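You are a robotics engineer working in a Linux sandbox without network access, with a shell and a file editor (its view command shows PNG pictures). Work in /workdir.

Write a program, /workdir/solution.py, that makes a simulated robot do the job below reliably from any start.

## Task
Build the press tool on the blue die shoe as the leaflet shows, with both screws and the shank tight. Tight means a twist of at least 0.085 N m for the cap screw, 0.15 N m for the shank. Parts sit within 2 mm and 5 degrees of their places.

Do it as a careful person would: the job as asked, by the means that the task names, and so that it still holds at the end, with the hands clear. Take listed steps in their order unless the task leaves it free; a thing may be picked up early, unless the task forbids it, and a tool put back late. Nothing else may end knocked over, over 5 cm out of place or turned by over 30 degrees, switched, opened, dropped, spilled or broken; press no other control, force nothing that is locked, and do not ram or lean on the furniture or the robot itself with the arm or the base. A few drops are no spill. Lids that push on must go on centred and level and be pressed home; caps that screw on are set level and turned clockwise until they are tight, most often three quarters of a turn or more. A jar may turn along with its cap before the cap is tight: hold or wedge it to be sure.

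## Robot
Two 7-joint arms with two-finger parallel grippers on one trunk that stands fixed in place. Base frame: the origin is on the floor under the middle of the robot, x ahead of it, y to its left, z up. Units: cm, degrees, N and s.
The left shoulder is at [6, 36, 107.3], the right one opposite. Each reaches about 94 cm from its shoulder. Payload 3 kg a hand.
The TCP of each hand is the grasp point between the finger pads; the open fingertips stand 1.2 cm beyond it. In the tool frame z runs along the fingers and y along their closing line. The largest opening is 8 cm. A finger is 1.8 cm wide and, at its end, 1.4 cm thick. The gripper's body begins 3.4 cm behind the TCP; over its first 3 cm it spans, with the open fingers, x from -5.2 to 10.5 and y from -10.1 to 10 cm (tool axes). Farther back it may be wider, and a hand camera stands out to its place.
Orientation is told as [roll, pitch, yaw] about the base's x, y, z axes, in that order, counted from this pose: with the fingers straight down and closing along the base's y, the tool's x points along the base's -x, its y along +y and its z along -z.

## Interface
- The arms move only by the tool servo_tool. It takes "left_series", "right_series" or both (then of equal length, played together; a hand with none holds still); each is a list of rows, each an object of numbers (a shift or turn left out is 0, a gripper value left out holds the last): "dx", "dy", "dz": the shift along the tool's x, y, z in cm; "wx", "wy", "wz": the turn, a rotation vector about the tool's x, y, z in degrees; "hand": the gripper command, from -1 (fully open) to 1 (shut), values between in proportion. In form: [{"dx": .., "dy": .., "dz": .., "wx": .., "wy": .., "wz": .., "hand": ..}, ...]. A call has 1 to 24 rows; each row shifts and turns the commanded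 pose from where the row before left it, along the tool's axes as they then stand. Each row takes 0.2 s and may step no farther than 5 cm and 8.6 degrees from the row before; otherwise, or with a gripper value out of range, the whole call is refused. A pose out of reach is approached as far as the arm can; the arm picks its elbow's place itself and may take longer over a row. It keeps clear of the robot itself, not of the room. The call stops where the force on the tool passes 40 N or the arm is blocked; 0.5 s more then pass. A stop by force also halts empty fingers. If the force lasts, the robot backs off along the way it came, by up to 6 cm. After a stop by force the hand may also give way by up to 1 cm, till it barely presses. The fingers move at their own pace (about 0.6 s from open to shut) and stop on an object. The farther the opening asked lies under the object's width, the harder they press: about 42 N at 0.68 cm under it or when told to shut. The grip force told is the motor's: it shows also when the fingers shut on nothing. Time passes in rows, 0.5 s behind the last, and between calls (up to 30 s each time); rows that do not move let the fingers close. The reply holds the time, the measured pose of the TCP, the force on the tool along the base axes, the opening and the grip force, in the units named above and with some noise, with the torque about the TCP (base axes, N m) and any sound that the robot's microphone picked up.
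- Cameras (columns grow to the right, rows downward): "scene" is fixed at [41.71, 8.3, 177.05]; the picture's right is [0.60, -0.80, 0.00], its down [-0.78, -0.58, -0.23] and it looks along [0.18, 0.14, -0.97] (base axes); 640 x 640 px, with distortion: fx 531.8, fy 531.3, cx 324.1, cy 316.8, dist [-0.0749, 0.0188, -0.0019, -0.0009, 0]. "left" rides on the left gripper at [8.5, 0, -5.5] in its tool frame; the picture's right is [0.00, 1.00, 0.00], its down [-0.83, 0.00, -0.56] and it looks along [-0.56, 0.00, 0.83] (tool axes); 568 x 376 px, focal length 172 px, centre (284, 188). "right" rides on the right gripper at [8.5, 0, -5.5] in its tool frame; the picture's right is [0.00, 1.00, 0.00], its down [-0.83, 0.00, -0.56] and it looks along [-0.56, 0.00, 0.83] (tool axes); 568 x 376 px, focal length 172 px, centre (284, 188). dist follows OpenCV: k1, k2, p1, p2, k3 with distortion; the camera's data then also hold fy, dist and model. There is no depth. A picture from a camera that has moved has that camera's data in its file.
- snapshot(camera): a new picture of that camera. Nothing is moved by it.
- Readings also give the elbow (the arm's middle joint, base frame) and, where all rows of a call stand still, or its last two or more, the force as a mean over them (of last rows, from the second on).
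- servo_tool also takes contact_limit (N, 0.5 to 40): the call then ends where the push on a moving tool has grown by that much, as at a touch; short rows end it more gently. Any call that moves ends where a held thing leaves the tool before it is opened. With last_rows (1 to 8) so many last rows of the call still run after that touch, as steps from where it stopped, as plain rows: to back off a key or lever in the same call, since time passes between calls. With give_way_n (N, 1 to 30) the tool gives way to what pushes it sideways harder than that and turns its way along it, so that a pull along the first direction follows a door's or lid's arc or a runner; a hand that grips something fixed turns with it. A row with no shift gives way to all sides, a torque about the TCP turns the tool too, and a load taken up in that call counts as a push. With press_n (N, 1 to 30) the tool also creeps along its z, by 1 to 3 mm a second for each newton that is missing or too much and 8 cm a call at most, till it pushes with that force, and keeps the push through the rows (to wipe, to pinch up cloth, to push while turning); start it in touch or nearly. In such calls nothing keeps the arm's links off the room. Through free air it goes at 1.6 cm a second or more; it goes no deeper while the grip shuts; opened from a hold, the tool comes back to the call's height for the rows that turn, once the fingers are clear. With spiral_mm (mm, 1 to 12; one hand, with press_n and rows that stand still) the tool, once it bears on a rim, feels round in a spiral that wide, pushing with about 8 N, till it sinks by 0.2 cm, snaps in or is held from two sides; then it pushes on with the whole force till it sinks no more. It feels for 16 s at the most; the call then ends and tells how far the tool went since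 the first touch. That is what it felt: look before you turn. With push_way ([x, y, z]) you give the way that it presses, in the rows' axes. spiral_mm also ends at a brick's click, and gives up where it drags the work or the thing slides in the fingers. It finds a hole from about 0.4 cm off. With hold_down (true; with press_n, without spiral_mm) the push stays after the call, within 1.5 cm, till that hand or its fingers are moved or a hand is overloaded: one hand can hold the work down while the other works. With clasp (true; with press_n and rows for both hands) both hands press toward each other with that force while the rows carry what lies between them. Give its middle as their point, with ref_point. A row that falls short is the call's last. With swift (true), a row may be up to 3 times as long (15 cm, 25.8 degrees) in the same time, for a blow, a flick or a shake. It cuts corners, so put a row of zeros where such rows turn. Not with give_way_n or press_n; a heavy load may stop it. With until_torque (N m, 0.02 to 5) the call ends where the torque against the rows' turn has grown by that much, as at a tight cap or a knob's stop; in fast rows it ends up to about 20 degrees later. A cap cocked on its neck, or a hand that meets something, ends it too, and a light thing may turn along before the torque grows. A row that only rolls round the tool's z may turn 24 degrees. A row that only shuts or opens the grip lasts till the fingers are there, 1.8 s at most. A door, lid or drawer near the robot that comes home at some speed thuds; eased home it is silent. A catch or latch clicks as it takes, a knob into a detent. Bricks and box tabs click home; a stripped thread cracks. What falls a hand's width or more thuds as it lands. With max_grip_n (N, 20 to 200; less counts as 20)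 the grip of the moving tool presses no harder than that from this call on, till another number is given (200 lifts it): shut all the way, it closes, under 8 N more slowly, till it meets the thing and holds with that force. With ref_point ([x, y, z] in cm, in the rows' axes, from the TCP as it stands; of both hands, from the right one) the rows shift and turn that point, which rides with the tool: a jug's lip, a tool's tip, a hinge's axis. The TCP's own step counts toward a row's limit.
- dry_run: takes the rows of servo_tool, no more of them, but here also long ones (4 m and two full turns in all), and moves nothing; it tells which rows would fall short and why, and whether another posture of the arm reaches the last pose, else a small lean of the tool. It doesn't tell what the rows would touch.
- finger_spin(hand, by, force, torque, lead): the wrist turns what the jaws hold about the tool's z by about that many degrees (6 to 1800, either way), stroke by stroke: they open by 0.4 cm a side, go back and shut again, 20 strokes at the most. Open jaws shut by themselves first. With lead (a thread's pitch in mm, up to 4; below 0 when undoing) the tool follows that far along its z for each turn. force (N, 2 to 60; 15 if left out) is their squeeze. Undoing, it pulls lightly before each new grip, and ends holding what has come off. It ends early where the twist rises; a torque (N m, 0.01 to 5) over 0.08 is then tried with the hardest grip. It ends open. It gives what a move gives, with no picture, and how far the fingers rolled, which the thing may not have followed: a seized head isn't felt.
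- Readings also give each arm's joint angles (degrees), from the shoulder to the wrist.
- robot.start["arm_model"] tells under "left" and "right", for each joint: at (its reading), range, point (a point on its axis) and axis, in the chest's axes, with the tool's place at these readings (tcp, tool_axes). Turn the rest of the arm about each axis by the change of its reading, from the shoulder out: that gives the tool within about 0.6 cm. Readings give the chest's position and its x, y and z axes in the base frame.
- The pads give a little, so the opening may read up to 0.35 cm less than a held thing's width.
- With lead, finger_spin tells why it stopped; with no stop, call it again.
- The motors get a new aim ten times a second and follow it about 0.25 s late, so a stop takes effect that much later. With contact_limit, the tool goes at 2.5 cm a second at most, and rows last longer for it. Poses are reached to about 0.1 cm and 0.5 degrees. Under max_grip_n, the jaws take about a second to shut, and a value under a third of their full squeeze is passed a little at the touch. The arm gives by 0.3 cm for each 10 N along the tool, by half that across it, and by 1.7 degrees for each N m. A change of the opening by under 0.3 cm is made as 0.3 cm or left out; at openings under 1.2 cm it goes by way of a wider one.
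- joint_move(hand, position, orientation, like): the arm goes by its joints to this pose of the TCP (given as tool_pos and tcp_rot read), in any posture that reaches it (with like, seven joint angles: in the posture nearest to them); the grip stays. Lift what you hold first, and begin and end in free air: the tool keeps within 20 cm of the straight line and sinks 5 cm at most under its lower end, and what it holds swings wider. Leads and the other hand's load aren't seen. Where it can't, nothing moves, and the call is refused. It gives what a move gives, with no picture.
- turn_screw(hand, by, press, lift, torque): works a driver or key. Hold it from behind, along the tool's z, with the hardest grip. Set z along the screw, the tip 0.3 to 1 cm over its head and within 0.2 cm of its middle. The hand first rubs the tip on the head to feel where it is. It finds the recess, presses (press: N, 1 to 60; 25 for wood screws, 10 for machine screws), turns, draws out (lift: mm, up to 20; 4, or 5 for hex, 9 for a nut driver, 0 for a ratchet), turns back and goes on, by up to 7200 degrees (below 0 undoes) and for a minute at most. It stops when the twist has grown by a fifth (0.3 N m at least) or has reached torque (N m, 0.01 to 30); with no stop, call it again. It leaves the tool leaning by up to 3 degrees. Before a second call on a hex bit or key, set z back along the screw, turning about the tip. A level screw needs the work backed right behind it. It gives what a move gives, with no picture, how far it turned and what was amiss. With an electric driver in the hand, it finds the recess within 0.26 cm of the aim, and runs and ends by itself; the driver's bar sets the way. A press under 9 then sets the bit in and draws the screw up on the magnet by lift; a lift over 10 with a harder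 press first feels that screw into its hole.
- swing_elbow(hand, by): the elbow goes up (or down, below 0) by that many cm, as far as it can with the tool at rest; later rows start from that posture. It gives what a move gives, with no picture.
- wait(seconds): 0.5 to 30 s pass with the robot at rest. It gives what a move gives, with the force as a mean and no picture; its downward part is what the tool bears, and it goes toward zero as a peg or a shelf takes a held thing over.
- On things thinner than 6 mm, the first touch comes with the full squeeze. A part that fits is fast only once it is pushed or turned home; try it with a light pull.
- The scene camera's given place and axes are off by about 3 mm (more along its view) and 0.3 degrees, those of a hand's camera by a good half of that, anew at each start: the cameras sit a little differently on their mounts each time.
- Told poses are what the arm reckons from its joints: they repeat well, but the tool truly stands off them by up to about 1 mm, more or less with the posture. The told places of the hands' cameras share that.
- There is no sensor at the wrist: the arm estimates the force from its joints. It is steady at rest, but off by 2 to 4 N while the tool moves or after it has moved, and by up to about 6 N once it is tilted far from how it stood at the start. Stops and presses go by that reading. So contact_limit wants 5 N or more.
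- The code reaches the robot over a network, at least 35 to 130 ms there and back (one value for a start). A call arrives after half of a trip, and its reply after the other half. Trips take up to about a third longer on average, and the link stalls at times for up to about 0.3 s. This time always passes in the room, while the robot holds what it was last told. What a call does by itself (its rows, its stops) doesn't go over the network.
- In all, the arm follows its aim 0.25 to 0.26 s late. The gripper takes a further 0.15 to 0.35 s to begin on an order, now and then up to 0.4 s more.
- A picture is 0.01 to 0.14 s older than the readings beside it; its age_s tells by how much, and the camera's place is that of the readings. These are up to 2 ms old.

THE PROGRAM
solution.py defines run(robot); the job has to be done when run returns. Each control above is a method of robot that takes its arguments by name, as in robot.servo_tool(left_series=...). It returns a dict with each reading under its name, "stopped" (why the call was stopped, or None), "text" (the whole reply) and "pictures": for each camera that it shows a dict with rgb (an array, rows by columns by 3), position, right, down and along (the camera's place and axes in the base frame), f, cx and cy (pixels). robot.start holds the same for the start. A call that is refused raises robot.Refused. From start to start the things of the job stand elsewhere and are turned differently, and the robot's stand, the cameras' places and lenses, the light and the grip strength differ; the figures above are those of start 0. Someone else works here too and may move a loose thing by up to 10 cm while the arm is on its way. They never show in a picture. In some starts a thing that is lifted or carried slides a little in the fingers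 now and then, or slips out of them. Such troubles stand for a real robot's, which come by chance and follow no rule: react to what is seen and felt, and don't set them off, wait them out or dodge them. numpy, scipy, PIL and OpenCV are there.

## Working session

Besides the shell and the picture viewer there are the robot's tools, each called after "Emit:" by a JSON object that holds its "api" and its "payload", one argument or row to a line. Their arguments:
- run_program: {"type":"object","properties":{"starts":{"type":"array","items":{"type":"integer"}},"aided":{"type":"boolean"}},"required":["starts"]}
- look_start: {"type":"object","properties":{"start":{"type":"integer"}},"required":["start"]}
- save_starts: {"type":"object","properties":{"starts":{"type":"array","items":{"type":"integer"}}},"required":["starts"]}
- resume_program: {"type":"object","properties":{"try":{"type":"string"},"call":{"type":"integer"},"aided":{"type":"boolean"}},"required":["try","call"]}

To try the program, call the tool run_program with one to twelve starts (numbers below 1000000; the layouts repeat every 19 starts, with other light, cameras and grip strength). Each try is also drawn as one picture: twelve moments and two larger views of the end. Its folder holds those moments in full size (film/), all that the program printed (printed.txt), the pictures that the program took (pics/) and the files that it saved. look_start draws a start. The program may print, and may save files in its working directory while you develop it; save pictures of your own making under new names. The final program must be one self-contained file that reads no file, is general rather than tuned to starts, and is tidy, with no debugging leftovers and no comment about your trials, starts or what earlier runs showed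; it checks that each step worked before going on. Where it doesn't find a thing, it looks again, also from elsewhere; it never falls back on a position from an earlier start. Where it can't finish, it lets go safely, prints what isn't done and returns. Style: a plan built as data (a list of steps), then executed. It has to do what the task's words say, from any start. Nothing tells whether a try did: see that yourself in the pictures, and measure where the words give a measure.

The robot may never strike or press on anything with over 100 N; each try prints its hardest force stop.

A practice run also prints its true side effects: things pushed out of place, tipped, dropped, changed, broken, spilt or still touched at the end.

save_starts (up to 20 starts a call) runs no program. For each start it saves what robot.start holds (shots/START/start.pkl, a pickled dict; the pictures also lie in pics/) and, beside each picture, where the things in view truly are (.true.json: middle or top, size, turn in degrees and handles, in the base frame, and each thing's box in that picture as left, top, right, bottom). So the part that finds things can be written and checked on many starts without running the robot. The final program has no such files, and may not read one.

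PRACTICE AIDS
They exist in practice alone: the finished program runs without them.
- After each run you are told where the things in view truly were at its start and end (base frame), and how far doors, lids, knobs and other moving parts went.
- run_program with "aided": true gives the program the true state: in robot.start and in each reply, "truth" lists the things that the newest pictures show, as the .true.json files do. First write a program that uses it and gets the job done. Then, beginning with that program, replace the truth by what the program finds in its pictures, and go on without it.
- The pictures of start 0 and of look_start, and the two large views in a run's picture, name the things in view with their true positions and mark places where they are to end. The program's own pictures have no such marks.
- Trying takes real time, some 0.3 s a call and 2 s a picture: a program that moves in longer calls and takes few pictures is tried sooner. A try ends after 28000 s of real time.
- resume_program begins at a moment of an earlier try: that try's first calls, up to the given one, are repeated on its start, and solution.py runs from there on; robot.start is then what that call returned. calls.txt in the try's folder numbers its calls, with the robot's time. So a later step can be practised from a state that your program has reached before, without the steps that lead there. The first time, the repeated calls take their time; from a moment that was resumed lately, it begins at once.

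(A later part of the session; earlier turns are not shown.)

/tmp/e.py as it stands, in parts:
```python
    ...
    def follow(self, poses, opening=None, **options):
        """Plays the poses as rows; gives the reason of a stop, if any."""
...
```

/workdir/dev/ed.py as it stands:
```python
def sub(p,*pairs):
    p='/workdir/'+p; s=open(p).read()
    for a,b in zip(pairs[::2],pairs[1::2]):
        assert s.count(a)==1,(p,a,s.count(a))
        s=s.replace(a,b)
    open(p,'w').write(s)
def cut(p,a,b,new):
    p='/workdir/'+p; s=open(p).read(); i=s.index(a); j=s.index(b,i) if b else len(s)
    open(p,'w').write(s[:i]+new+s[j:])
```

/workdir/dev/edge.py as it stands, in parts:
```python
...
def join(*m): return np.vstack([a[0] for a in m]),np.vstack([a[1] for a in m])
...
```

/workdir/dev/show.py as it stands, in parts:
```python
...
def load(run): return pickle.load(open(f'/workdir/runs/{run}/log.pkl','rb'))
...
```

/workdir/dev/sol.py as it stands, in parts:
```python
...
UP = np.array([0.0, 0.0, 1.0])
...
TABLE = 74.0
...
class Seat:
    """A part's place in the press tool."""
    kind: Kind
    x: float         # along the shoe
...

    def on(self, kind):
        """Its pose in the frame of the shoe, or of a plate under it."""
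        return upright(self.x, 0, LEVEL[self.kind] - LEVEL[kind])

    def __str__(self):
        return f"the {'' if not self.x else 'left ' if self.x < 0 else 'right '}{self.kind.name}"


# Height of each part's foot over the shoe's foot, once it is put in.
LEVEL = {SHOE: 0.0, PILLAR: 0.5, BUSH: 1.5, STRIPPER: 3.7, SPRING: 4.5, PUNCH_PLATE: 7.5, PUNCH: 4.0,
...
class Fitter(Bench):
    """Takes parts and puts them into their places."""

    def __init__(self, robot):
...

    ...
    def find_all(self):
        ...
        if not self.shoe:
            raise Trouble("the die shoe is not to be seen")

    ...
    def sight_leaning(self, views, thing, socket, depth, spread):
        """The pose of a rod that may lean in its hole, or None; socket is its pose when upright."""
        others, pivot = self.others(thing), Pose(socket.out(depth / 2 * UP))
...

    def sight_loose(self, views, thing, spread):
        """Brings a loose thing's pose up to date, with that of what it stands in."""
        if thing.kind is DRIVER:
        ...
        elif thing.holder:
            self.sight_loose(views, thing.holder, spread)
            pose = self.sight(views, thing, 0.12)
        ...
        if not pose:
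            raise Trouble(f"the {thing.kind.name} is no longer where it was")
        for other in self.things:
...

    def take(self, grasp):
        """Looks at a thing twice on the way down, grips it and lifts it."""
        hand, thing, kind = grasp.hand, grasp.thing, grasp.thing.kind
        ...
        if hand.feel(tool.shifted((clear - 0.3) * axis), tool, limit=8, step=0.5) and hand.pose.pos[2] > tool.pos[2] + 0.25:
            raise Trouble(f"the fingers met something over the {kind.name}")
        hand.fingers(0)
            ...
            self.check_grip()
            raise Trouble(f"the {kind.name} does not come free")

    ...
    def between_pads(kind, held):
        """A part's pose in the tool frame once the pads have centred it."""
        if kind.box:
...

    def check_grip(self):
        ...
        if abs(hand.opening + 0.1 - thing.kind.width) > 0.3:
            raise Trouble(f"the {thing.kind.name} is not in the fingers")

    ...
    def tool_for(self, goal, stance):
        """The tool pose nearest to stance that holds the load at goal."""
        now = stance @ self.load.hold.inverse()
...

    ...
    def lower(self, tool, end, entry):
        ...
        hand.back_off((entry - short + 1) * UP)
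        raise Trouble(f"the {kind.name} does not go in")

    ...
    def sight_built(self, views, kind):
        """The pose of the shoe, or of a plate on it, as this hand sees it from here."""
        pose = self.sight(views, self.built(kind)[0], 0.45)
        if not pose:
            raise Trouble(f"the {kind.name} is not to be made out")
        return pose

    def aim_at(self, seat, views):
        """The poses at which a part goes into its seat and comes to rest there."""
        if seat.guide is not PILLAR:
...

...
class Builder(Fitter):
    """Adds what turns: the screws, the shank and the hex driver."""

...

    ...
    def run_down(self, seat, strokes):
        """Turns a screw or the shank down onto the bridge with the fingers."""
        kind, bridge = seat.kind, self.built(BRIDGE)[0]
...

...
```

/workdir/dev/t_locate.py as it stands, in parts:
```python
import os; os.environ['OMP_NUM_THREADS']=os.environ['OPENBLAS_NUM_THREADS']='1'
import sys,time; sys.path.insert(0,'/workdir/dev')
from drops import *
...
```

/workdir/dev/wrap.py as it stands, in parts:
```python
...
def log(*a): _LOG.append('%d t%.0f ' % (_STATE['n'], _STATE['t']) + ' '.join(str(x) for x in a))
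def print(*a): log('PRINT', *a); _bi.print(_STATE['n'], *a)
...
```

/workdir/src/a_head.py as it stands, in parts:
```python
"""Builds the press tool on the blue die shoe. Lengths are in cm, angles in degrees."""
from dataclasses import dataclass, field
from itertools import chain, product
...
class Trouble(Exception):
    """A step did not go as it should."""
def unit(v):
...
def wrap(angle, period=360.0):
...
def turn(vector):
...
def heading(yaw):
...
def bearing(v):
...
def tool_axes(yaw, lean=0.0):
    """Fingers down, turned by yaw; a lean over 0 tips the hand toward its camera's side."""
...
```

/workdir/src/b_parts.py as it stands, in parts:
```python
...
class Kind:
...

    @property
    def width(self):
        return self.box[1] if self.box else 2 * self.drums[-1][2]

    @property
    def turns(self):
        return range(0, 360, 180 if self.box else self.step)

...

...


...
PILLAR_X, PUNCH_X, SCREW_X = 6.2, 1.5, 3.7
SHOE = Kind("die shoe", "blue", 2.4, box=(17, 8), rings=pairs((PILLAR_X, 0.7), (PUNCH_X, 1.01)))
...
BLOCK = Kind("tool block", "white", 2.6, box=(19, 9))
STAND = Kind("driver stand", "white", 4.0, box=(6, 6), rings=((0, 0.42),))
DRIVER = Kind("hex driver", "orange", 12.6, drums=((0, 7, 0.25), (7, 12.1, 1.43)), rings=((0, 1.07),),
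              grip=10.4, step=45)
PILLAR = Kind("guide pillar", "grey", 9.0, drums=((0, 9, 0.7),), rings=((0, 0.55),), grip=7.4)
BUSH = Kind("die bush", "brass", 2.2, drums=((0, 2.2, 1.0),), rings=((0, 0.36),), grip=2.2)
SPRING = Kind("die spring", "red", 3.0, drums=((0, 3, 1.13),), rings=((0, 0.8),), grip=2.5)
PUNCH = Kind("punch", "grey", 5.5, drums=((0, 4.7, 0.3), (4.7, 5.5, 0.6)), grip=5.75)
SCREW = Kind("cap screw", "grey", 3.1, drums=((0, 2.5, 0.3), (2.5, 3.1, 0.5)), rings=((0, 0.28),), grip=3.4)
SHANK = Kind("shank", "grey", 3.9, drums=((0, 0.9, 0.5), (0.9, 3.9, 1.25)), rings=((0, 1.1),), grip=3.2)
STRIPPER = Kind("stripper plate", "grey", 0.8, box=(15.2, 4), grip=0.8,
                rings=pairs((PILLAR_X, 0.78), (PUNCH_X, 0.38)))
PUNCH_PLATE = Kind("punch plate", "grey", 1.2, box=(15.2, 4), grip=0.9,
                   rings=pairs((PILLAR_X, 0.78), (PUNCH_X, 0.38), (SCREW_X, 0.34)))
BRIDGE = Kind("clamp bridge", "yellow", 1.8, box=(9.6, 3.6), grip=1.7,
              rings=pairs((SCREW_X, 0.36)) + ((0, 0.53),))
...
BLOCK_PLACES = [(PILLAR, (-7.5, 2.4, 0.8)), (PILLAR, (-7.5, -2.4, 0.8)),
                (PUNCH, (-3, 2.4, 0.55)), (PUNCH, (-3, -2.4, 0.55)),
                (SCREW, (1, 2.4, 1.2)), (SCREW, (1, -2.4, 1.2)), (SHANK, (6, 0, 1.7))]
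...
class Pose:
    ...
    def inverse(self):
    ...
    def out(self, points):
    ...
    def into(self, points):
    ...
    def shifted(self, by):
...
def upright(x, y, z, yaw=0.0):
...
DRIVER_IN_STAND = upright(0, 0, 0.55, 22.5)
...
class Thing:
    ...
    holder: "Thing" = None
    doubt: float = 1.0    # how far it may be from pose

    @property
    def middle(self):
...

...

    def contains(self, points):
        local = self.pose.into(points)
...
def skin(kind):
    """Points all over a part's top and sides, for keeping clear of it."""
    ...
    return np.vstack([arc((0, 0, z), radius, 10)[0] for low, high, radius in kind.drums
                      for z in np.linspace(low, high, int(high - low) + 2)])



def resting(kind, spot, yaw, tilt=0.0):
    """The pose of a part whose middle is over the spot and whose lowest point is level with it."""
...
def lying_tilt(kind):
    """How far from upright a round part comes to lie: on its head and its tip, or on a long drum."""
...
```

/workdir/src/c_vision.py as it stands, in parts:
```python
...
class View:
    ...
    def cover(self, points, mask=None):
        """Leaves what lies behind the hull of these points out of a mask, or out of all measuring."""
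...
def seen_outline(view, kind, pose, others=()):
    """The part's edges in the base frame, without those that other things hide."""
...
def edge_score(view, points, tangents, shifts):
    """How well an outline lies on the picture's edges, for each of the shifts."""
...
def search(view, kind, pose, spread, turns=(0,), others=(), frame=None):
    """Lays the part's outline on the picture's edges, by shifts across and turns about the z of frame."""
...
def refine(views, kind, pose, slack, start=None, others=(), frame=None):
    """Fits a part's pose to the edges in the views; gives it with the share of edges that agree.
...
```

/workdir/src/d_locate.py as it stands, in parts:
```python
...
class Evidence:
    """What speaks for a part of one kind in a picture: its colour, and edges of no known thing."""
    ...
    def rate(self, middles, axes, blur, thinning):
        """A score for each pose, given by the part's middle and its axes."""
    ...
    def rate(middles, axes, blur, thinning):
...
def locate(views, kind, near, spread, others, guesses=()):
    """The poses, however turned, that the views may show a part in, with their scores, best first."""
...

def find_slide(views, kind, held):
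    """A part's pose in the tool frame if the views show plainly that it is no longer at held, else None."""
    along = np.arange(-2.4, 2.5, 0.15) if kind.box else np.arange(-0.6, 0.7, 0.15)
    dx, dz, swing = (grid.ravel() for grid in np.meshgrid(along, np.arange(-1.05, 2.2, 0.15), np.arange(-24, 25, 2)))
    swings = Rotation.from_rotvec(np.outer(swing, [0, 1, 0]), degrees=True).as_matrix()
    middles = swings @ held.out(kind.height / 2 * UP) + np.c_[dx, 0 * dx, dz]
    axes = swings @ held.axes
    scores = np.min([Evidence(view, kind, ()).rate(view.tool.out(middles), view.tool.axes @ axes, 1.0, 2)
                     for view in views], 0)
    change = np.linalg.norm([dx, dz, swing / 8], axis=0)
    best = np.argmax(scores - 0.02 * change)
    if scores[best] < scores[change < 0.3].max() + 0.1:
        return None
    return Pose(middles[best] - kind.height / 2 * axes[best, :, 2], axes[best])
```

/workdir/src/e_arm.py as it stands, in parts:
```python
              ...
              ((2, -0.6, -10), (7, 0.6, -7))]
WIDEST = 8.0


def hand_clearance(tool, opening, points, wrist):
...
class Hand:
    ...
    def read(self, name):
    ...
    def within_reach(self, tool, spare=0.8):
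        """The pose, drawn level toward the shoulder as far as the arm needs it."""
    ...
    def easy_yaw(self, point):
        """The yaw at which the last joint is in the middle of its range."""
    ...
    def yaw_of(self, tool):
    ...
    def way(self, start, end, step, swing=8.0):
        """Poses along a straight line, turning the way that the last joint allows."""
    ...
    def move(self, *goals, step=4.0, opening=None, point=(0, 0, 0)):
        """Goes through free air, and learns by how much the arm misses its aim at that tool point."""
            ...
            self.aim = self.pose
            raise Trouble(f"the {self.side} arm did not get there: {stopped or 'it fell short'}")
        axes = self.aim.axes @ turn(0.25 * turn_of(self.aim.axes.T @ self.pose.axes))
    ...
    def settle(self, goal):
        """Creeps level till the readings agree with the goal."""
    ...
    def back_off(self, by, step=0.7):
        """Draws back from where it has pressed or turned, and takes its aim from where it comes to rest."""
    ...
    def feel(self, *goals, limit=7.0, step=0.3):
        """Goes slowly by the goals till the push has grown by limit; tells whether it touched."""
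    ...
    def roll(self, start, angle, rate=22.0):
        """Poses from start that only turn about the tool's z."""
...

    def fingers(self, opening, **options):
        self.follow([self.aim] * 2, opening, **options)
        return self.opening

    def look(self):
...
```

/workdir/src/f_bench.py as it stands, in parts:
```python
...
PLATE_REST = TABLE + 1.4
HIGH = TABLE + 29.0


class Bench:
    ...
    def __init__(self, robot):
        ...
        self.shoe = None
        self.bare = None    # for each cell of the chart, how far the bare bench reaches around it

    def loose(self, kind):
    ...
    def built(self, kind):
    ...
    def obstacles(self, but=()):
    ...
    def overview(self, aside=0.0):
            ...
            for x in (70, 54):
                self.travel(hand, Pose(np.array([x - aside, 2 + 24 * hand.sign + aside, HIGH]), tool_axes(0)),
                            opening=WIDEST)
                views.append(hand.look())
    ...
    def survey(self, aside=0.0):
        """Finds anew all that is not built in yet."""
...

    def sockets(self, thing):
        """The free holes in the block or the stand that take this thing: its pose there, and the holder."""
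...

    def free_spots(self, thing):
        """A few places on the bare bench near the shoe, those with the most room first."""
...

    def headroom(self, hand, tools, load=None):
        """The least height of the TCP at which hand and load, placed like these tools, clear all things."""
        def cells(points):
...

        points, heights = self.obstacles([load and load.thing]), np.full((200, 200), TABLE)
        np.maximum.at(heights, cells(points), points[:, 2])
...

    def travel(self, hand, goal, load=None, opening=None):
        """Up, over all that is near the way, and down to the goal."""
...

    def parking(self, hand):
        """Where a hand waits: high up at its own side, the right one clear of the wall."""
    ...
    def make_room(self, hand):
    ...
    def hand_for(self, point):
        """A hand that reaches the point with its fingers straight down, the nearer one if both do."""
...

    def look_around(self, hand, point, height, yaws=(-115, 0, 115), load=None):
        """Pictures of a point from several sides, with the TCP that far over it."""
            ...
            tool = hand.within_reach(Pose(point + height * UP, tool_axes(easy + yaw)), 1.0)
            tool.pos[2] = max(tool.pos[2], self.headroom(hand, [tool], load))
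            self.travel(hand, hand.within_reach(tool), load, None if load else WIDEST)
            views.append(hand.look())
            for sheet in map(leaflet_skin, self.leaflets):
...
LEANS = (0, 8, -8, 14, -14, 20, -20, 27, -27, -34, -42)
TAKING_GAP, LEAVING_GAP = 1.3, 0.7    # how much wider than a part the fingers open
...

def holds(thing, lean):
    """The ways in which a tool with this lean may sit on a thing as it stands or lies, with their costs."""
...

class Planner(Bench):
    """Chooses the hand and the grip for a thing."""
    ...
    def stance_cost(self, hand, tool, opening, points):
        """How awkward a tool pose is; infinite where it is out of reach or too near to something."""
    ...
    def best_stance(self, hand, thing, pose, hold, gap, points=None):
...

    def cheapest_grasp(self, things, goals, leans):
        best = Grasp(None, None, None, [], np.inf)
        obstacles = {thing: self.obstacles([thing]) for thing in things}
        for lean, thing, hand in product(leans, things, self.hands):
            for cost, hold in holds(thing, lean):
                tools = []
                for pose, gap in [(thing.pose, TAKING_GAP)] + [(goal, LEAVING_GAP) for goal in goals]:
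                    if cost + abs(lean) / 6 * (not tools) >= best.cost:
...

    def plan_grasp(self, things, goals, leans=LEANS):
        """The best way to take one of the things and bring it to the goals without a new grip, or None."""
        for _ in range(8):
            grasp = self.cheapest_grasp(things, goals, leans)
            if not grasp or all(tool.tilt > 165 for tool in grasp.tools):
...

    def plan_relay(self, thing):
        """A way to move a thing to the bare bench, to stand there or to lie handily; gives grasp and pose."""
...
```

```bash
cd /workdir && cat > /tmp/e1.py <<'E'
import sys; sys.path.insert(0,'/workdir/dev')
from ed import *
sub('src/b_parts.py',
'''    doubt: float = 1.0    # how far it may be from pose
''','''    doubt: float = 1.0      # how far it may be from pose
    handled: bool = False   # once the fingers have been at it, it may lie in any way
''',
'''    def contains(self, points):''','''    @property
    def ways_up(self):
        """Its pose, and the same end over end where both ends are alike."""
        return [self.pose] + [self.pose @ Pose(self.kind.height * UP, turn([0, 180, 0]))] * self.kind.reversible

    def contains(self, points):''',
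'''int(high - low) + 2)])



def resting''','''int(high - low) + 2)])


def resting''')
cut('src/d_locate.py','def find_slide',None,'''def find_slide(views, kind, held):
    """A part's pose in the tool frame: held, unless all the views show plainly that it has slid."""
    sideways = np.arange(-2.4, 2.5, 0.15) if kind.box else np.arange(-0.45, 0.5, 0.15)
    aside, drop, swing = map(np.ravel, np.meshgrid(sideways, np.arange(-0.9, 2.2, 0.1), np.arange(-24, 25, 2)))
    down = -views[-1].tool.axes[2]
    swings = Rotation.from_rotvec(np.outer(swing, [0, 1, 0]), degrees=True).as_matrix()
    middles = swings @ held.out(kind.height / 2 * UP) + np.c_[aside, drop] @ [np.cross([0, 1, 0], down), down]
    axes = swings @ held.axes
    scores = np.min([Evidence(view, kind, ()).rate(view.tool.out(middles), view.tool.axes @ axes, 1.0, 1)
                     for view in views], 0)
    change = np.linalg.norm([2 * aside, drop, swing / 8], axis=0)
    best = np.argmax(scores - 0.02 * change)
    if scores[best] < scores[change < 0.26].max() + 0.1:
        return held
    return Pose(middles[best] - kind.height / 2 * axes[best, :, 2], axes[best])
''')
sub('src/f_bench.py',
'''        self.bare = None    # for''','''        self.load = None    # the grasp of what a hand holds
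        self.bare = None    # for''',
'''    def headroom(self, hand, tools, load=None):
        """The least height of the TCP at which hand and load, placed like these tools, clear all things."""''',
'''    def load_of(self, hand):
        return self.load if self.load and self.load.hand is hand else None

    def headroom(self, hand, tools, floor=TABLE):
        """The least height of the TCP at which hand and load, placed like these tools, clear all things."""''',
'''        points, heights = self.obstacles([load and load.thing]), np.full((200, 200), TABLE)''',
'''        load = self.load_of(hand)
        points, heights = self.obstacles([load and load.thing]), np.full((200, 200), floor)''',
'''HIGH = TABLE + 29.0
''','''TALLEST = TABLE + 13.2
HIGH = TABLE + 29.0
''',
'''yaws=(-115, 0, 115), load=None):''','''yaws=(-115, 0, 115)):''',
'''self.headroom(hand, [tool], load))
            self.travel(hand, hand.within_reach(tool), load, None if load else WIDEST)
''','''self.headroom(hand, [tool]))
            self.travel(hand, hand.within_reach(tool), WIDEST)
''',
'''                self.travel(hand, Pose(np.array([x - aside, 2 + 24 * hand.sign + aside, HIGH]), tool_axes(0)),
                            opening=WIDEST)''','''                self.travel(hand, Pose(np.array([x - aside, 2 + 24 * hand.sign + aside, HIGH]), tool_axes(0)), WIDEST)''')
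cut('src/f_bench.py','    def travel(','    def parking','''    def travel(self, hand, goal, opening=None):
        """Up, over all that is or may be near the way, and down to the goal; an empty hand takes the opening."""
        start = hand.aim
        floor = TALLEST if np.linalg.norm((goal.pos - start.pos)[:2]) > 10 else TABLE
        height = max(self.headroom(hand, [start] + hand.way(start, goal, 2, 10), floor), start.pos[2], goal.pos[2])
        if start.pos[2] < height - 0.1:
            hand.move(hand.within_reach(Pose(np.r_[start.pos[:2], height], start.axes), 0.2))
        over = [Pose(np.r_[goal.pos[:2], height], goal.axes)] * bool(goal.pos[2] < height - 0.1)
        hand.move(*over, goal, opening=None if self.load_of(hand) else opening)

''')
cut('src/f_bench.py','def holds(','class Planner','''def holds(kind, pose, lean):
    """The ways in which a tool with this lean may sit on a part as it stands or lies, with their costs."""
    axes = tool_axes(0, lean)
    tips = np.abs(axes[2]) @ [0.9, 0, 1.2]
    if kind.box or pose.tilt < 15:
        for x in (0, -1.5, 1.5) if kind.box else (0,):
            yield 4 * abs(x), Pose(np.array([x - 0.35 * bool(kind.box), 0, kind.grip + max(tips - 1.2, 0)]), axes)
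        return
    low, high, radius = kind.drums[-1]
    waist = high - min((high - low) / 2, 1.3)
    for along in np.arange(waist, min(waist - 0.1, low + 2.5), -1.6):
        spot = pose.out(along * UP) + max(tips + 0.12 - radius, 0) * UP
        for yaw in bearing(pose.axes[:, 2]) + np.array([0, 180]):
            yield 0.5 * (waist - along), pose.inverse() @ Pose(spot, tool_axes(yaw, lean))


''')
sub('src/f_bench.py',
'''        for lean, thing, hand in product(leans, things, self.hands):
            for cost, hold in holds(thing, lean):
                tools = []
                for pose, gap in [(thing.pose, TAKING_GAP)]''','''        starts = [(thing, pose) for thing in things for pose in thing.ways_up]
        for lean, (thing, start), hand in product(LEANS, starts, self.hands):
            for cost, hold in holds(thing.kind, start, lean):
                tools = []
                for pose, gap in [(start, TAKING_GAP)]''',
'def cheapest_grasp(self, things, goals, leans):','def cheapest_grasp(self, things, goals):',
'def plan_grasp(self, things, goals, leans=LEANS):','def plan_grasp(self, things, goals):',
'self.cheapest_grasp(things, goals, leans)','self.cheapest_grasp(things, goals)')
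cut('src/f_bench.py','    def plan_relay',None,'''    def resting_places(self, thing):
        """Poses on the bare bench from which a thing can be taken anew: standing, else lying handily."""
        kind, spots = thing.kind, self.free_spots(thing)
        if kind.stands:
            yield from (resting(kind, spot, yaw) for spot, yaw in product(spots, (-90, 0) if kind.box else (0,)))
        if kind.box:
            return
        if kind.stands:
            yield from (resting(kind, spot, yaw, 24) for spot, yaw in product(spots, (0, -60, 60)))
        points, lies = self.obstacles([thing]), []
        for spot, yaw in product(spots, range(0, 360, 30)):
            pose = resting(kind, spot, yaw, lying_tilt(kind))
            tool = pose @ next(holds(kind, pose, LEANS[-1]))[1]
            lies.append((min(self.stance_cost(hand, tool, WIDEST, points) for hand in self.hands), pose))
        yield from (pose for cost, pose in sorted(lies, key=lambda lie: lie[0])[:6] if np.isfinite(cost))
''')
E
python3 /tmp/e1.py
cat > src/g_handling.py <<'E'


# ---------------------------------------------------------------------- keeping track of the parts

# Height of each part's foot over the shoe's foot, once it is put in.
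LEVEL = {SHOE: 0.0, PILLAR: 0.5, BUSH: 1.5, STRIPPER: 3.7, SPRING: 4.5, PUNCH_PLATE: 7.5, PUNCH: 4.0,
         BRIDGE: 8.7, SCREW: 8.65, SHANK: 10.05}
NEARBY, ASTRAY = 3.0, 16.0    # how far a part may have gone that has tipped over, or fallen


@dataclass(frozen=True)
class Seat:
    """A part's place in the press tool."""
    kind: Kind
    x: float            # along the shoe
    guide: Kind         # the part that shows where it goes in
    entry: float        # how far over its place it begins to go in
    drop: float = 0.0   # how far it may slide home by itself where the fingers have no room

    def on(self, kind):
        """Its pose in the frame of the shoe, or of a plate under it."""
        return upright(self.x, 0, LEVEL[self.kind] - LEVEL[kind])

    def __str__(self):
        return f"the {'' if not self.x else 'left ' if self.x < 0 else 'right '}{self.kind.name}"


class Finder(Planner):
    """Tells exactly where parts are, and looks for those that have gone."""

    def __init__(self, robot):
        super().__init__(robot)
        self.surveyed = False

    def find_all(self):
        wanted = {PILLAR: 2, BUSH: 2, SPRING: 2, STRIPPER: 1, PUNCH_PLATE: 1, BRIDGE: 1, DRIVER: 1}
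        self.surveyed = True
        for aside in (0, 6, -6):
            self.survey(aside)
            if self.shoe and all(len(self.loose(kind) + self.built(kind)) == n for kind, n in wanted.items()):
                return
        if not self.shoe:
            raise Trouble("the die shoe is not to be seen")

    def calibrate(self):
        for hand in self.hands[::-1]:
            self.make_room(hand)
            views = []
            for yaw, height, opening in ((0, 14.5, WIDEST), (-100 * hand.sign, 12, 4.5), (0, 10, 1.5)):
                self.travel(hand, hand.within_reach(Pose(self.shoe.pose.out(height * UP), tool_axes(yaw)), 2), opening)
                views.append(hand.look())
            self.shift(self.shoe, hand.calibrate(views, self.shoe.pose))

    def sight(self, views, thing, spread):
        """A thing's pose as the views show it, or None if it is not there."""
        kind, others = thing.kind, self.others(thing)
        swing = int(2 + 3 * spread) if kind.box or thing.pose.tilt > 15 else 0
        start = search(views[-1], kind, thing.pose, spread, range(-swing, swing + 1), others, Pose(thing.middle))
        pose, support = refine(views, kind, thing.pose, (spread, spread, 0, 0, 0, swing), start, others)
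        return pose if support > 0.4 else None

    def sight_leaning(self, views, thing, socket, depth, spread):
        """The pose of a rod that may lean in its hole, or None; socket is its pose when upright."""
        others, pivot = self.others(thing), Pose(socket.out(depth / 2 * UP))
        shift = search(views[-1], thing.kind, socket, spread, others=others).pos - socket.pos
        lean = turn(np.degrees(np.cross(UP, shift)) / (0.75 * thing.kind.height - depth / 2))
        start = Pose(pivot.pos, lean) @ pivot.inverse() @ socket
        pose, support = refine(views, thing.kind, socket, (0.02, 0.02, 0.03, 2, 2, 0), start, others, pivot)
        return pose if support > 0.4 else None

    def sight_loose(self, views, thing):
        """Brings a loose thing's pose up to date, with that of what it stands in."""
        if thing.holder:
            self.sight_loose(views, thing.holder)
        if thing.holder and thing.kind is DRIVER:
            pose = self.sight_leaning(views, thing, thing.holder.pose @ DRIVER_IN_STAND, 3.5, 0.6)
        else:
            pose = self.sight(views, thing, 0.12 if thing.holder else thing.doubt)
        if not pose:
            thing.doubt = NEARBY
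            raise Trouble(f"the {thing.kind.name} is no longer where it was")
        self.shift(thing, pose)
        thing.doubt = 0.35

    def sight_built(self, views, kind):
        """The pose of the shoe, or of a plate on it, as this hand sees it from here."""
        pose = self.sight(views, self.built(kind)[0], 0.45)
        if not pose:
            raise Trouble(f"the {kind.name} is not to be made out")
        return pose

    def sight_seat(self, views, seat):
        """The poses at which a part goes into its seat and comes to rest there."""
        if seat.guide is not PILLAR:
            return [self.sight_built(views, seat.guide) @ seat.on(seat.guide)] * 2
        shoe = self.sight_built(views, SHOE)
        tops = []
        for pillar in self.built(PILLAR):
            x = PILLAR_X * np.sign(shoe.into(pillar.pose.pos)[0])
            if seat.x in (0, x):
                socket = shoe @ upright(x, 0, LEVEL[PILLAR])
                pose = self.sight_leaning(views, pillar, socket, 1.9, 0.15) or socket
                tops.append((x, 0.7 * socket.into(pose.out(PILLAR.height * UP))[:2]))
        swing = sum(np.degrees(shift[1] / (2 * x)) for x, shift in tops)
        place = shoe @ seat.on(SHOE)
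        return place @ upright(*np.mean([shift for _, shift in tops], 0), 0, swing), place

    def sight_seated(self, view, thing, seat):
        """The pose in which the view shows a part in its seat, at whatever height, or None."""
        kind, others, guide = thing.kind, self.others(thing), SHOE if seat.guide is PILLAR else seat.guide
        place = self.sight_built([view], guide) @ seat.on(guide)
        if kind is PILLAR:
            return self.sight_leaning([view], thing, place, 1.9, 0.15)
        shifts = np.array(list(product((-0.08, 0, 0.08), (-0.08, 0, 0.08), np.arange(-0.8, 1.0, 0.1))))
        start = place.shifted(shifts[edge_score(view, *seen_outline(view, kind, place, others), shifts).argmax()])
        slack = (0.04, 0.1, 0.5, 0, 0, 2) if kind.box else (0.03, 0.03, 0.5, 0, 0, 0)
        pose, support = refine([view], kind, place, slack, start, others, place)
        return pose if support > 0.4 else None

    def places_to_look(self, thing, others, guesses):
        """Where a part that has gone may be, from ever wider looks around where it was last."""
        near = np.r_[thing.middle[:2], TABLE + 1]
        if thing.doubt <= NEARBY:
            yield thing.middle
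        for spread, height in ((ASTRAY, 14), (34, 26)):
            views, spots = self.look_around(self.hand_for(near + 9 * UP), near, height), []
            for _, pose in locate(views, thing.kind, near, spread, others, guesses):
                spot = Thing(thing.kind, pose).middle
                if len(spots) < 3 and all(np.linalg.norm(spot - other) > NEARBY for other in spots):
                    spots.append(spot)
                    yield spot

    def relocate(self, thing, guesses=()):
        """Finds a part however it stands or lies."""
        kind, sockets = thing.kind, self.sockets(thing)
        others, guesses = [other for other in self.things if other is not thing], [*guesses, *sockets]
        for spot in self.places_to_look(thing, others, guesses):
            views = self.look_around(self.hand_for(spot + 6 * UP), spot, 6)
            score, pose = locate(views, kind, spot, NEARBY, others, guesses)[0]
            if score > 0.75:
                break
        else:
            raise Trouble(f"the {kind.name} is nowhere to be seen")
        if kind.box:
            turned = thing.pose.yaw - pose.yaw
            pose = pose @ upright(0, 0, 0, turned - wrap(turned, 90 if kind is STAND else 180))
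        self.shift(thing, pose)
        thing.holder, thing.doubt, thing.handled = None, 0.35, True
        for socket in sockets:
            if any(np.linalg.norm(way_up.pos - socket.pos) < 0.6 for way_up in thing.ways_up):
                thing.pose, thing.holder = socket, self.holder_for(kind)


# ---------------------------------------------------------------------------------- handling parts

HOPS = [np.zeros(3)] + [0.16 * heading(a) for a in (0, 180, 60, 240, 120, 300)] + [
    0.32 * heading(a) for a in range(0, 360, 45)]


def between_pads(kind, held):
    """A part's pose in the tool frame once the pads have centred it."""
    if kind.box:
        righting = np.cross(held.axes[:, 1] * np.sign(held.axes[1, 1]), [0, 1, 0])
    else:
        righting = np.cross(held.axes[:, 2], unit(held.axes[:, 2] * [1, 0, 1]))
    return Pose(held.pos * [1, 0, 1], turn(np.degrees(righting)) @ held.axes)


class Fitter(Finder):
    """Takes parts and puts them into their places."""

    def __init__(self, robot):
        super().__init__(robot)
        self.stance = None    # the hand and the tool pose that it is making for

    def take(self, grasp):
        """Looks at a thing twice on the way down, grips it and lifts it."""
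        hand, thing, kind, tool = grasp.hand, grasp.thing, grasp.thing.kind, grasp.tools[0]
        thing.pose = min(thing.ways_up, key=lambda pose: (pose.inverse() @ tool @ grasp.hold.inverse()).tilt)
        hold, clear = thing.pose.inverse() @ tool, thing.top - tool.pos[2] + 2.2
        self.make_room(hand)
        self.stance = hand, tool
        self.travel(hand, tool.shifted((clear + 5.5) * UP), kind.width + TAKING_GAP)
        self.sight_loose([hand.look()], thing)
        hand.move((thing.pose @ hold).shifted(clear * UP))
        self.sight_loose([hand.look()], thing)
        tool, axis = thing.pose @ hold, thing.pose.axes[:, 2] if thing.holder else UP
        thing.handled, thing.doubt = True, NEARBY
        touched = hand.feel(tool.shifted((clear - 0.3) * axis), tool, limit=8, step=0.5)
        if touched and hand.pose.pos[2] > tool.pos[2] + 0.3:
            hand.back_off(clear * UP)
            raise Trouble(f"the fingers met something over the {kind.name}")
        hand.fingers(0)
        grasp.hold = between_pads(kind, hand.pose.inverse() @ thing.pose).inverse()
        self.load, thing.holder = grasp, None
        self.check_grip()
        self.stance = None
        if hand.feel(hand.aim.shifted((4.0 if kind is DRIVER else 2.5) * axis), limit=18, step=0.5):
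            self.check_grip()
            self.let_go()
            raise Trouble(f"the {kind.name} does not come free")

    def check_grip(self):
        """Makes sure that the load is still in the fingers."""
        hand, thing = self.load.hand, self.load.thing
        thing.pose = hand.pose @ self.load.hold.inverse()
        if abs(hand.opening + 0.1 - thing.kind.width) > 0.3:
            self.let_go()
            thing.doubt = NEARBY if thing.pose.pos[2] < TABLE + 4 else ASTRAY
            raise Trouble(f"the {thing.kind.name} is not in the fingers")

    def check_load(self, views):
        """Sees whether the load has slid in the fingers, and leaves it out of the views; gives the exact hold."""
        self.check_grip()
        hand, thing, kind = self.load.hand, self.load.thing, self.load.thing.kind
        self.load.hold = find_slide(views, kind, self.load.hold.inverse()).inverse()
        thing.pose = hand.pose @ self.load.hold.inverse()
        slack = (0.1, 0.04, 0.1, 0.5, 1, 0.5) if kind.box else (0.02, 0.03, 0.05, 0.2, 0.2, 0)
        level = upright(*hand.pose.pos, hand.yaw_of(hand.pose))
        pose, support = refine(views[-1:], kind, thing.pose, slack, None, self.others(thing), level)
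        hold = pose.inverse() @ hand.pose if support > 0.5 and kind is not DRIVER else self.load.hold
        for view in views:
            view.cover(view.tool.out(hold.into(skin(kind))))
        return hold

    def tool_for(self, goal, stance, hold):
        """The tool pose nearest to stance that holds the load at goal."""
        now = stance @ hold.inverse()
        change = turn(np.degrees(np.cross(now.axes[:, 2], goal.axes[:, 2])))
        if self.load.thing.kind.box:
            change = turn([0, 0, wrap(goal.yaw - now.yaw, 180)]) @ change
        return Pose(goal.pos, change @ now.axes) @ hold

    def bring(self, stance, entry, aim):
        """Carries the load to just over where it goes in; gives the tool's poses for those that aim(views) tells."""
        hand, kind = self.load.hand, self.load.thing.kind
        aside = stance.axes[:, 1] * np.sign(stance.into(hand.shoulder)[1]) * (4.5 if kind.box else 0)
        self.stance = hand, stance
        self.travel(hand, stance.shifted((9.0 if kind is BUSH else entry + 4.5) * UP + aside))
        views = [hand.look()]
        hand.move(stance.shifted((entry + 2.3) * UP), step=1.5)
        views.append(hand.look())
        hold = self.check_load(views)
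        tools = [self.tool_for(goal, stance, hold) for goal in aim(views[:1] if kind.box else views)]
        over = tools[0].shifted((entry + 0.8) * UP)
        hand.move(Pose(np.r_[over.pos[:2], hand.aim.pos[2]], over.axes), over, step=1.5, point=hold.inverse().pos)
        return tools

    def lower(self, first, last, entry, press=0.45):
        """Lowers the load by feel from over the tool pose first to last, hopping about where it meets a rim."""
        def tool(height):
            return (first if height > entry - 0.61 else last).shifted(offset + height * UP)

        hand, kind = self.load.hand, self.load.thing.kind
        centre, hops, least, short = np.zeros(3), list(HOPS), np.inf, entry
        while hops:
            offset = centre + hops.pop(0)
            if least < np.inf:
                hand.follow([hand.aim.shifted(0.25 * UP), tool(short + 0.25)])
            hand.feel(tool(max(short - 0.6, 0)), last.shifted(offset - press * UP))
            self.check_grip()
            short = hand.pose.pos[2] - last.pos[2]
            if short < 0.3:
                return
            if short < least - 0.25:
                centre, least, hops = offset, short, HOPS[:1 if not entry else 7 if short < entry - 0.7 else None]
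        if entry and short >= entry - 0.7:
            hand.back_off(2 * UP)
            raise Trouble(f"the {kind.name} does not go in")

    def let_go(self):
        hand = self.load.hand
        self.load = None
        hand.fingers(hand.opening + 0.1 + LEAVING_GAP)
        hand.back_off(3.5 * UP)

    def fetch(self, things, places):
        """Has one of the things in the hand, ready for the first of the places that allows it.

        Gives that place and the tool's pose there, or None.
        """
        for place in places:
            if self.load:
                cost, stance = self.best_stance(self.load.hand, self.load.thing, place, self.load.hold, LEAVING_GAP)
                if np.isfinite(cost):
                    return place, stance
            elif grasp := self.plan_grasp(things, [place]):
                self.take(grasp)
                return place, grasp.tools[-1]
        return None

    def to_hand(self, kind):
        """The parts of a kind from which the next is to be chosen."""
        if not self.loose(kind):
            self.things.append(Thing(kind, self.shoe.pose, doubt=ASTRAY))
            raise Trouble(f"no {kind.name} has been found")
        return [thing for thing in self.loose(kind) if thing.handled] or self.loose(kind)

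    def put_down(self, place, stance):
        """Sets the load into its hole in the block or the stand, or on the bench."""
        def aim(views):
            if holder:
                self.sight_loose(views, holder)
            return [holder.pose @ inside if holder else place] * 2

        thing = self.load.thing
        holder = self.holder_for(thing.kind) if place.pos[2] > TABLE + 0.1 and place.tilt < 5 else None
        inside, depth = (holder.pose.inverse() @ place, holder.top - place.pos[2]) if holder else (None, 0)
        self.lower(*self.bring(stance, depth, aim), depth)
        self.let_go()
        self.stance = None
        thing.pose, thing.holder = holder.pose @ inside if holder else place, holder
        thing.doubt = 0.5 if place.tilt < 5 else NEARBY

    def set_aside(self, thing):
        """Moves a thing to where it can be taken with a new grip."""
        found = self.fetch([thing], chain([] if thing.holder else self.sockets(thing), self.resting_places(thing)))
        if not found:
            raise Trouble(f"the {thing.kind.name} cannot be brought from where it is")
        self.put_down(*found)

    def fit(self, seat):
        """Puts a part into its seat and sees that it sits there."""
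        kind, place = seat.kind, self.shoe.pose @ seat.on(SHOE)
        for _ in range(4):
            things = self.to_hand(kind)
            if found := self.fetch(things, [place] + [place.shifted(seat.drop * UP)] * bool(seat.drop)):
                break
            self.set_aside(self.load.thing if self.load else things[0])
            self.recover()
        else:
            raise Trouble(f"no grip is found for the {kind.name}")
        hand, thing, early = self.load.hand, self.load.thing, found[0].pos - place.pos
        entry = seat.entry - early[2]
        first, last = self.bring(found[1], entry, lambda views: [pose.shifted(early) for pose in self.sight_seat(views, seat)])
        self.lower(first, last, entry, 0 if early.any() else 0.45)
        if kind.box:
            hand.settle(last)
        self.let_go()
        self.stance = None
        aside = last.axes[:, 1] * np.sign(last.into(hand.shoulder)[1]) * (3 if kind is BUSH else 0)
        hand.move(hand.aim.shifted(4.5 * UP), hand.aim.shifted(4.5 * UP + aside))
        pose = self.sight_seated(hand.look(), thing, seat)
        if not pose or abs(pose.pos[2] - place.pos[2]) > 0.3:
            self.relocate(thing, [place])
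            if np.linalg.norm(thing.middle - Thing(kind, place).middle) > 0.35:
                raise Trouble(f"the {kind.name} is not in its place")
        thing.pose, thing.built, thing.doubt = place, True, 0

    def recover(self):
        """After a trouble, makes sure what the hand holds and where each thing is."""
        stance, self.stance = self.stance, None
        if self.load:
            self.load.hand.fingers(0)
            try:
                self.check_grip()
            except Trouble:
                stance = None
        if stance:
            self.failed.append(stance)
        for thing in [thing for thing in self.things if thing.doubt >= NEARBY]:
            if self.load and thing is self.load.thing:
                continue
            if thing.handled or self.surveyed or self.load:
                self.relocate(thing)
            else:
                self.find_all()
E
python3 - <<'E'
import sys; sys.path.insert(0,'/workdir/dev')
from ed import *
cut('src/f_bench.py','    def sockets(','    def free_spots','''    def holder_for(self, kind):
        return next(iter(self.loose(STAND if kind is DRIVER else BLOCK)), None)

    def sockets(self, thing):
        """The poses of a thing in the free holes of the block or the stand that take it."""
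        holder = self.holder_for(thing.kind)
        holes = [DRIVER_IN_STAND] * (thing.kind is DRIVER) + [upright(*at) for kind, at in BLOCK_PLACES if kind is thing.kind]
        return [holder.pose @ hole for hole in holes if holder and all(
            other is thing or np.linalg.norm(other.pose.pos - holder.pose.out(hole.pos)) > 1
            for other in self.loose(thing.kind))]

''')
E
```

```text
(no output)
```

```bash
cd /workdir && python3 - <<'E'
import sys; sys.path.insert(0,'/workdir/dev')
from ed import *
sub('src/b_parts.py','    doubt: float = 1.0      # how far it may be from pose','    doubt: float = 0.0      # how far it may have gone from pose')
sub('src/g_handling.py',
'def sight_loose(self, views, thing):','def sight_loose(self, views, thing, spread):',
'self.sight_loose(views, thing.holder)','self.sight_loose(views, thing.holder, spread)',
'0.12 if thing.holder else thing.doubt)','0.12 if thing.holder else spread)',
'''        self.shift(thing, pose)
        thing.doubt = 0.35
''','''        self.shift(thing, pose)
''',
'''        self.sight_loose([hand.look()], thing)
        hand.move((thing.pose @ hold).shifted(clear * UP))
        self.sight_loose([hand.look()], thing)
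''','''        self.sight_loose([hand.look()], thing, 0.5 if thing.handled else 1.0)
        hand.move((thing.pose @ hold).shifted(clear * UP))
        self.sight_loose([hand.look()], thing, 0.25)
''',
'self.sight_loose(views, holder)','self.sight_loose(views, holder, 0.6)',
'thing.doubt = 0.5 if place.tilt < 5 else NEARBY','thing.doubt = 0 if place.tilt < 5 else NEARBY',
'''        else:
            raise Trouble(f"the {kind.name} is nowhere to be seen")''','''        else:
            thing.handled = self.surveyed = False
            raise Trouble(f"the {kind.name} is nowhere to be seen")''',
'None, 0.35, True','None, 0, True',
'''        for thing in [thing for thing in self.things if thing.doubt >= NEARBY]:
            if self.load and thing is self.load.thing:
                continue
            if thing.handled or self.surveyed or self.load:
                self.relocate(thing)
            else:
                self.find_all()
''','''        while gone := [thing for thing in self.things if thing.doubt and thing is not (self.load and self.load.thing)]:
            if gone[0].handled or self.surveyed or self.load:
                self.relocate(gone[0])
            else:
                self.find_all()
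''')
sub('src/e_arm.py','''    def fingers(self, opening, **options):
        self.follow([self.aim] * 2, opening, **options)
        return self.opening
''','''    def twist(self, pivot, angle):
        """Turns clockwise about the vertical through pivot; gives the torque that resists."""
        self.follow([upright(*pivot, -angle) @ upright(*pivot).inverse() @ self.aim])
        return self.read("ft_torque")[2]

    def idle_torque(self, pivot):
        """What the torque reads while nothing resists."""
        return np.mean([self.twist(pivot, way * NOTCH) for way in (-1, -1, 1, 1) * 2])

    def wind(self, pivot, notches, torque, count):
        """Turns notch by notch till the mean of count readings is over the torque; tells whether it came to that."""
        readings = []
        for _ in range(notches):
            readings.append(self.twist(pivot, NOTCH))
            if len(readings) >= count and np.mean(readings[-count:]) > torque:
                return True
        return False

    def fingers(self, opening):
        self.follow([self.aim] * 2, opening)
''','''WIDEST = 8.0
''','''WIDEST = 8.0
NOTCH = 6    # the turn between two readings of the torque
''')
E
cat > src/h_screws.py <<'E'


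# -------------------------------------------------------------------------------------- screwing

STROKE = 280.0
PITCH = {SCREW: 0.1, SHANK: 0.15}
TIGHT = {SCREW: 0.22, SHANK: 0.18}    # N m, with room for the noise of the readings
SOCKET_DEPTH = 0.4


def mean_pose(poses):
    return upright(*np.mean([pose.pos for pose in poses], 0), bearing(sum(pose.axes[:, 0] for pose in poses)))


class Builder(Fitter):
    """Adds what turns: the screws, the shank and the hex driver."""

    def at_seat(self, seat):
        place = self.shoe.pose @ seat.on(SHOE)
        return min(self.built(seat.kind), key=lambda thing: np.linalg.norm(thing.pose.pos - place.pos))

    def square(self, guide):
        """Nudges the bridge, with all that is screwed to it, till it sits truly over the guide."""
        seat, ends = Seat(BRIDGE, 0, guide, 0), [(-PILLAR_X, 0, 0), (PILLAR_X, 0, 0)]
        top = self.built(BRIDGE)[0].pose.out(BRIDGE.height * UP)
        hand, tool = self.hand_for(top), None
        for tolerance in (0.08, 0.08, 0.11, 0.15):
            views = self.look_around(hand, top, 5, (-90, 90))
            bridge = mean_pose([self.sight_built([view], BRIDGE) for view in views])
            goal = mean_pose([self.sight_seat([view], seat)[0] for view in views])
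            if np.linalg.norm(bridge.out(ends) - goal.out(ends), axis=1).max() < tolerance:
                return
            tool = tool or min((bridge @ Pose((BRIDGE.height + 0.4) * UP, tool_axes(yaw)) for yaw in (0, 180)),
                               key=lambda grip: abs(hand.yaw_of(grip) - hand.easy_yaw(top)))
            self.travel(hand, tool.shifted(3 * UP), BRIDGE.width + TAKING_GAP)
            hand.feel(tool, limit=8, step=0.5)
            hand.fingers(0)
            tool = goal @ bridge.inverse() @ Pose(np.r_[hand.pose.pos[:2], tool.pos[2]], hand.pose.axes)
            hand.settle(tool)
            hand.fingers(BRIDGE.width + TAKING_GAP)
            hand.back_off(3 * UP)
        raise Trouble(f"the bridge does not sit truly over the {guide.name}")

    def straddle(self, seat):
        """Sets open fingers round the head of a screw or the shank, ready for a stroke; gives the hand."""
        kind, bridge = seat.kind, self.built(BRIDGE)[0]
        grip = [seat.x, 0, BRIDGE.height + (1.5 if kind is SCREW else 2.2)]
        hand = self.hand_for(bridge.pose.out(grip))
        axes = tool_axes(hand.easy_yaw(bridge.pose.out(grip)) + STROKE / 2)
        self.travel(hand, Pose(bridge.pose.out(grip) + 4 * UP, axes), kind.width + 1.0)
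        start = Pose(self.sight_built([hand.look()], BRIDGE).out(grip), axes)
        touched = hand.feel(start.shifted(3.5 * UP), start, limit=8, step=0.5)
        if touched and hand.pose.pos[2] > start.pos[2] + 0.3:
            hand.back_off(2 * UP)
            raise Trouble(f"the fingers met something over {seat}")
        return hand

    def run_down(self, seat):
        """Turns a screw or the shank down onto the bridge with the fingers."""
        kind, thing, hand = seat.kind, self.at_seat(seat), self.straddle(seat)
        home = self.built(BRIDGE)[0].pose @ upright(seat.x, 0, BRIDGE.height - kind.drums[-1][0])
        for _ in range(int((thing.pose.pos - home.pos)[2] / PITCH[kind] * 360 / STROKE) + 1):
            hand.follow([hand.aim] + hand.roll(hand.aim.shifted(-0.15 * UP), STROKE), 0)
            hand.follow([hand.aim] + hand.roll(hand.aim.shifted(0.15 * UP), -STROKE), kind.width + 1.0)
        hand.back_off(4 * UP)
        pose = self.sight_seated(hand.look(), thing, seat)
        if not pose or pose.pos[2] > home.pos[2] + 0.25:
            if kind is SCREW:
                self.square(PUNCH_PLATE)
            raise Trouble(f"{seat} has not gone down")
        thing.pose = home

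    def tighten_by_hand(self, seat):
        hand = self.straddle(seat)
        idle = hand.idle_torque(hand.aim.pos)
        hand.fingers(0)
        hand.follow(hand.roll(hand.aim, STROKE - 20 * NOTCH, 12))
        tight = hand.wind(hand.aim.pos, 20, idle + TIGHT[seat.kind], 8)
        hand.fingers(seat.kind.width + 1.0)
        hand.back_off(4 * UP)
        if not tight:
            raise Trouble(f"{seat} is not tight yet")

    def swing_range(self, pose):
        """The tool poses, clockwise, through which the load can be turned at that pose without a break."""
        hand, thing = self.load.hand, self.load.thing
        points, runs = self.obstacles([thing]), [[]]
        tools = [pose @ upright(0, 0, 0, yaw) @ self.load.hold for yaw in range(0, 360, NOTCH)]
        for tool in sorted(tools, key=hand.yaw_of, reverse=True):
            if np.isfinite(self.stance_cost(hand, tool, thing.kind.width, points)):
                runs[-1].append(tool)
            else:
                runs.append([])
        longest = max(runs, key=len)
        return longest[max(len(longest) - 30, 0) // 2:][:30]

    def tighten(self, seat):
        """Sets the hex driver into a screw's head and turns it till the screw is tight."""
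        def socket(screw):
            return screw.pose.shifted((SCREW.height - SOCKET_DEPTH) * UP)

        def aim(views):
            thing.pose = self.sight_built(views, BRIDGE) @ upright(seat.x, 0, BRIDGE.height - SCREW.drums[-1][0])
            thing.pose = self.sight(views, thing, 0.06) or thing.pose
            return [socket(thing)]

        thing = self.at_seat(seat)
        if not self.load or len(self.swing_range(socket(thing))) < 16:
            self.return_driver()
            grasp = self.plan_grasp(self.to_hand(DRIVER), [socket(screw) for screw in self.built(SCREW)])
            if not grasp:
                raise Trouble("no grip is found for the hex driver")
            self.take(grasp)
        hand = self.load.hand
        for hop in HOPS[:1] + HOPS[:7]:
            tools = self.swing_range(socket(thing)) or self.load.tools[-1:]
            tool = self.bring(tools[0], SOCKET_DEPTH, aim)[0].shifted(0.75 * hop)
            self.stance, pivot = None, thing.pose.pos + 0.75 * hop
            idle = hand.idle_torque(pivot)
            hand.feel(tool.shifted(0.7 * UP), tool.shifted(-0.3 * UP), limit=15, step=0.2)
            tight = hand.wind(pivot, len(tools) - 1, idle + TIGHT[SCREW], 4)
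            for _ in range(3 * tight):
                hand.twist(pivot, -NOTCH)
            hand.back_off(2 * UP)
            self.check_grip()
            if tight:
                return
        self.return_driver()
        raise Trouble(f"the hex driver has not tightened {seat}")

    def return_driver(self):
        """Gets the hex driver into its stand, turned as it was if it can be."""
        for _ in range(4):
            driver = self.to_hand(DRIVER)[0]
            if driver.holder:
                return
            stances = [(socket, socket @ self.load.hold) for socket in self.sockets(driver) if self.load]
            if stances and self.stance_cost(self.load.hand, stances[0][1], DRIVER.width, self.obstacles([driver])) < 20:
                self.put_down(*stances[0])
            else:
                self.set_aside(driver)
            self.recover()
        raise Trouble("the hex driver is not in its stand")

    def clear_hands(self):
        if self.load:
            self.set_aside(self.load.thing)
        for hand in self.hands:
            self.make_room(hand)
E
cat > src/i_plan.py <<'E'


# -------------------------------------------------------------------------------------- the plan

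def both(kind, x, *details):
    return [Seat(kind, side * x, *details) for side in (-1, 1)]


STACK = [*both(PILLAR, PILLAR_X, SHOE, 1.9), *both(BUSH, PUNCH_X, SHOE, 0.9), Seat(STRIPPER, 0, PILLAR, 5.8),
         *both(SPRING, PILLAR_X, PILLAR, 5.0, 1.0), Seat(PUNCH_PLATE, 0, PILLAR, 2.0),
         *both(PUNCH, PUNCH_X, PUNCH_PLATE, 4.7, 1.3), Seat(BRIDGE, 0, PUNCH_PLATE, 0.9)]
SCREWS = both(SCREW, SCREW_X, BRIDGE, 1.85, 0.7)
TOP = Seat(SHANK, 0, BRIDGE, 0.45)

PLAN = [
    ("find the parts", Builder.find_all),
    ("measure the cameras", Builder.calibrate),
    *[(f"put in {seat}", Builder.fit, seat) for seat in STACK + SCREWS],
    ("line up the bridge", Builder.square, PUNCH_PLATE),
    *[(f"run down {seat}", Builder.run_down, seat) for seat in SCREWS],
    *[(f"tighten {seat}", Builder.tighten, seat) for seat in SCREWS],
    ("put the hex driver back", Builder.return_driver),
    (f"put in {TOP}", Builder.fit, TOP),
    (f"run down {TOP}", Builder.run_down, TOP),
    (f"tighten {TOP}", Builder.tighten_by_hand, TOP),
    ("square up the tool", Builder.square, SHOE),
    ("take the hands away", Builder.clear_hands),
]
ATTEMPTS = 7


def attempt(builder, name, action, *details):
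    """Carries out a step, again after each trouble; tells whether it is done."""
    builder.surveyed = False
    for _ in range(ATTEMPTS):
        try:
            builder.recover()
            action(builder, *details)
            return True
        except (Trouble, builder.robot.Refused) as trouble:
            print(f"{name}: {trouble}")
    return False


def run(robot):
    builder = Builder(robot)
    for number, step in enumerate(PLAN):
        if not attempt(builder, *step):
            with suppress(Trouble, robot.Refused):
                builder.clear_hands()
            print("Not done:", "; ".join(name for name, *_ in PLAN[number:-1] or PLAN[-1:]))
            return
    print("The press tool is built.")
E
python3 - <<'E'
import sys; sys.path.insert(0,'/workdir/dev')
from ed import *
sub('src/a_head.py','from dataclasses','from contextlib import suppress\nfrom dataclasses')
sub('src/g_handling.py','''        thing.doubt = 0 if place.tilt < 5 else NEARBY
''','''        thing.doubt = 0 if place.tilt < 5 else NEARBY
        if holder:
            self.sight_loose([hand.look()], thing, 0.3)
''','''        thing = self.load.thing
        holder = self''','''        hand, thing = self.load.hand, self.load.thing
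        holder = self''')
sub('src/e_arm.py','''{stopped or 'it fell short'}")''','''{(stopped or 'it fell short').split(';')[0]}")''')
E
python3 - <<'E'
import pickle,glob
d=pickle.load(open('/workdir/runs/019_start2/log.pkl','rb'))
n=max(d['views']); print(d['views'][n]['truth'][:3]); print({t['name'] for v in d['views'].values() for t in v['truth']})
E
```

```text
[{'name': 'guide pillar', 'centre': [71.2, -6.8, 79.0], 'size': [1.4, 1.4, 9.0], 'yaw': -124.0, 'tilt': 3, 'foot_top_z': [74.5, 83.6]}, {'name': 'die bush', 'centre': [71.0, -14.5, 76.6], 'size': [2.0, 2.0, 2.2], 'yaw': -103.0, 'tilt': 0, 'foot_top_z': [75.5, 77.7]}, {'name': 'die spring', 'centre': [71.2, -6.8, 80.0], 'size': [2.3, 2.3, 3.0], 'yaw': 107.0, 'tilt': 0, 'foot_top_z': [78.5, 81.5]}]
{'shank', 'wooden rest', 'white tool block', 'punch', 'leaflet', 'clamp bridge', 'guide pillar', 'stripper plate', 'punch plate', 'new wheel', 'hex driver', 'die spring', 'driver stand', 'cap screw', 'die bush'}
```

```bash
cd /workdir && python3 dev/show.py 019_start5 /tmp/o.png 4 2.4 204,100,364,300 81 83 019_start13:33 019_start13:35 019_start6:49 019_start6:51 019_start2:385 019_start2:387
```

```text
(no output)
```

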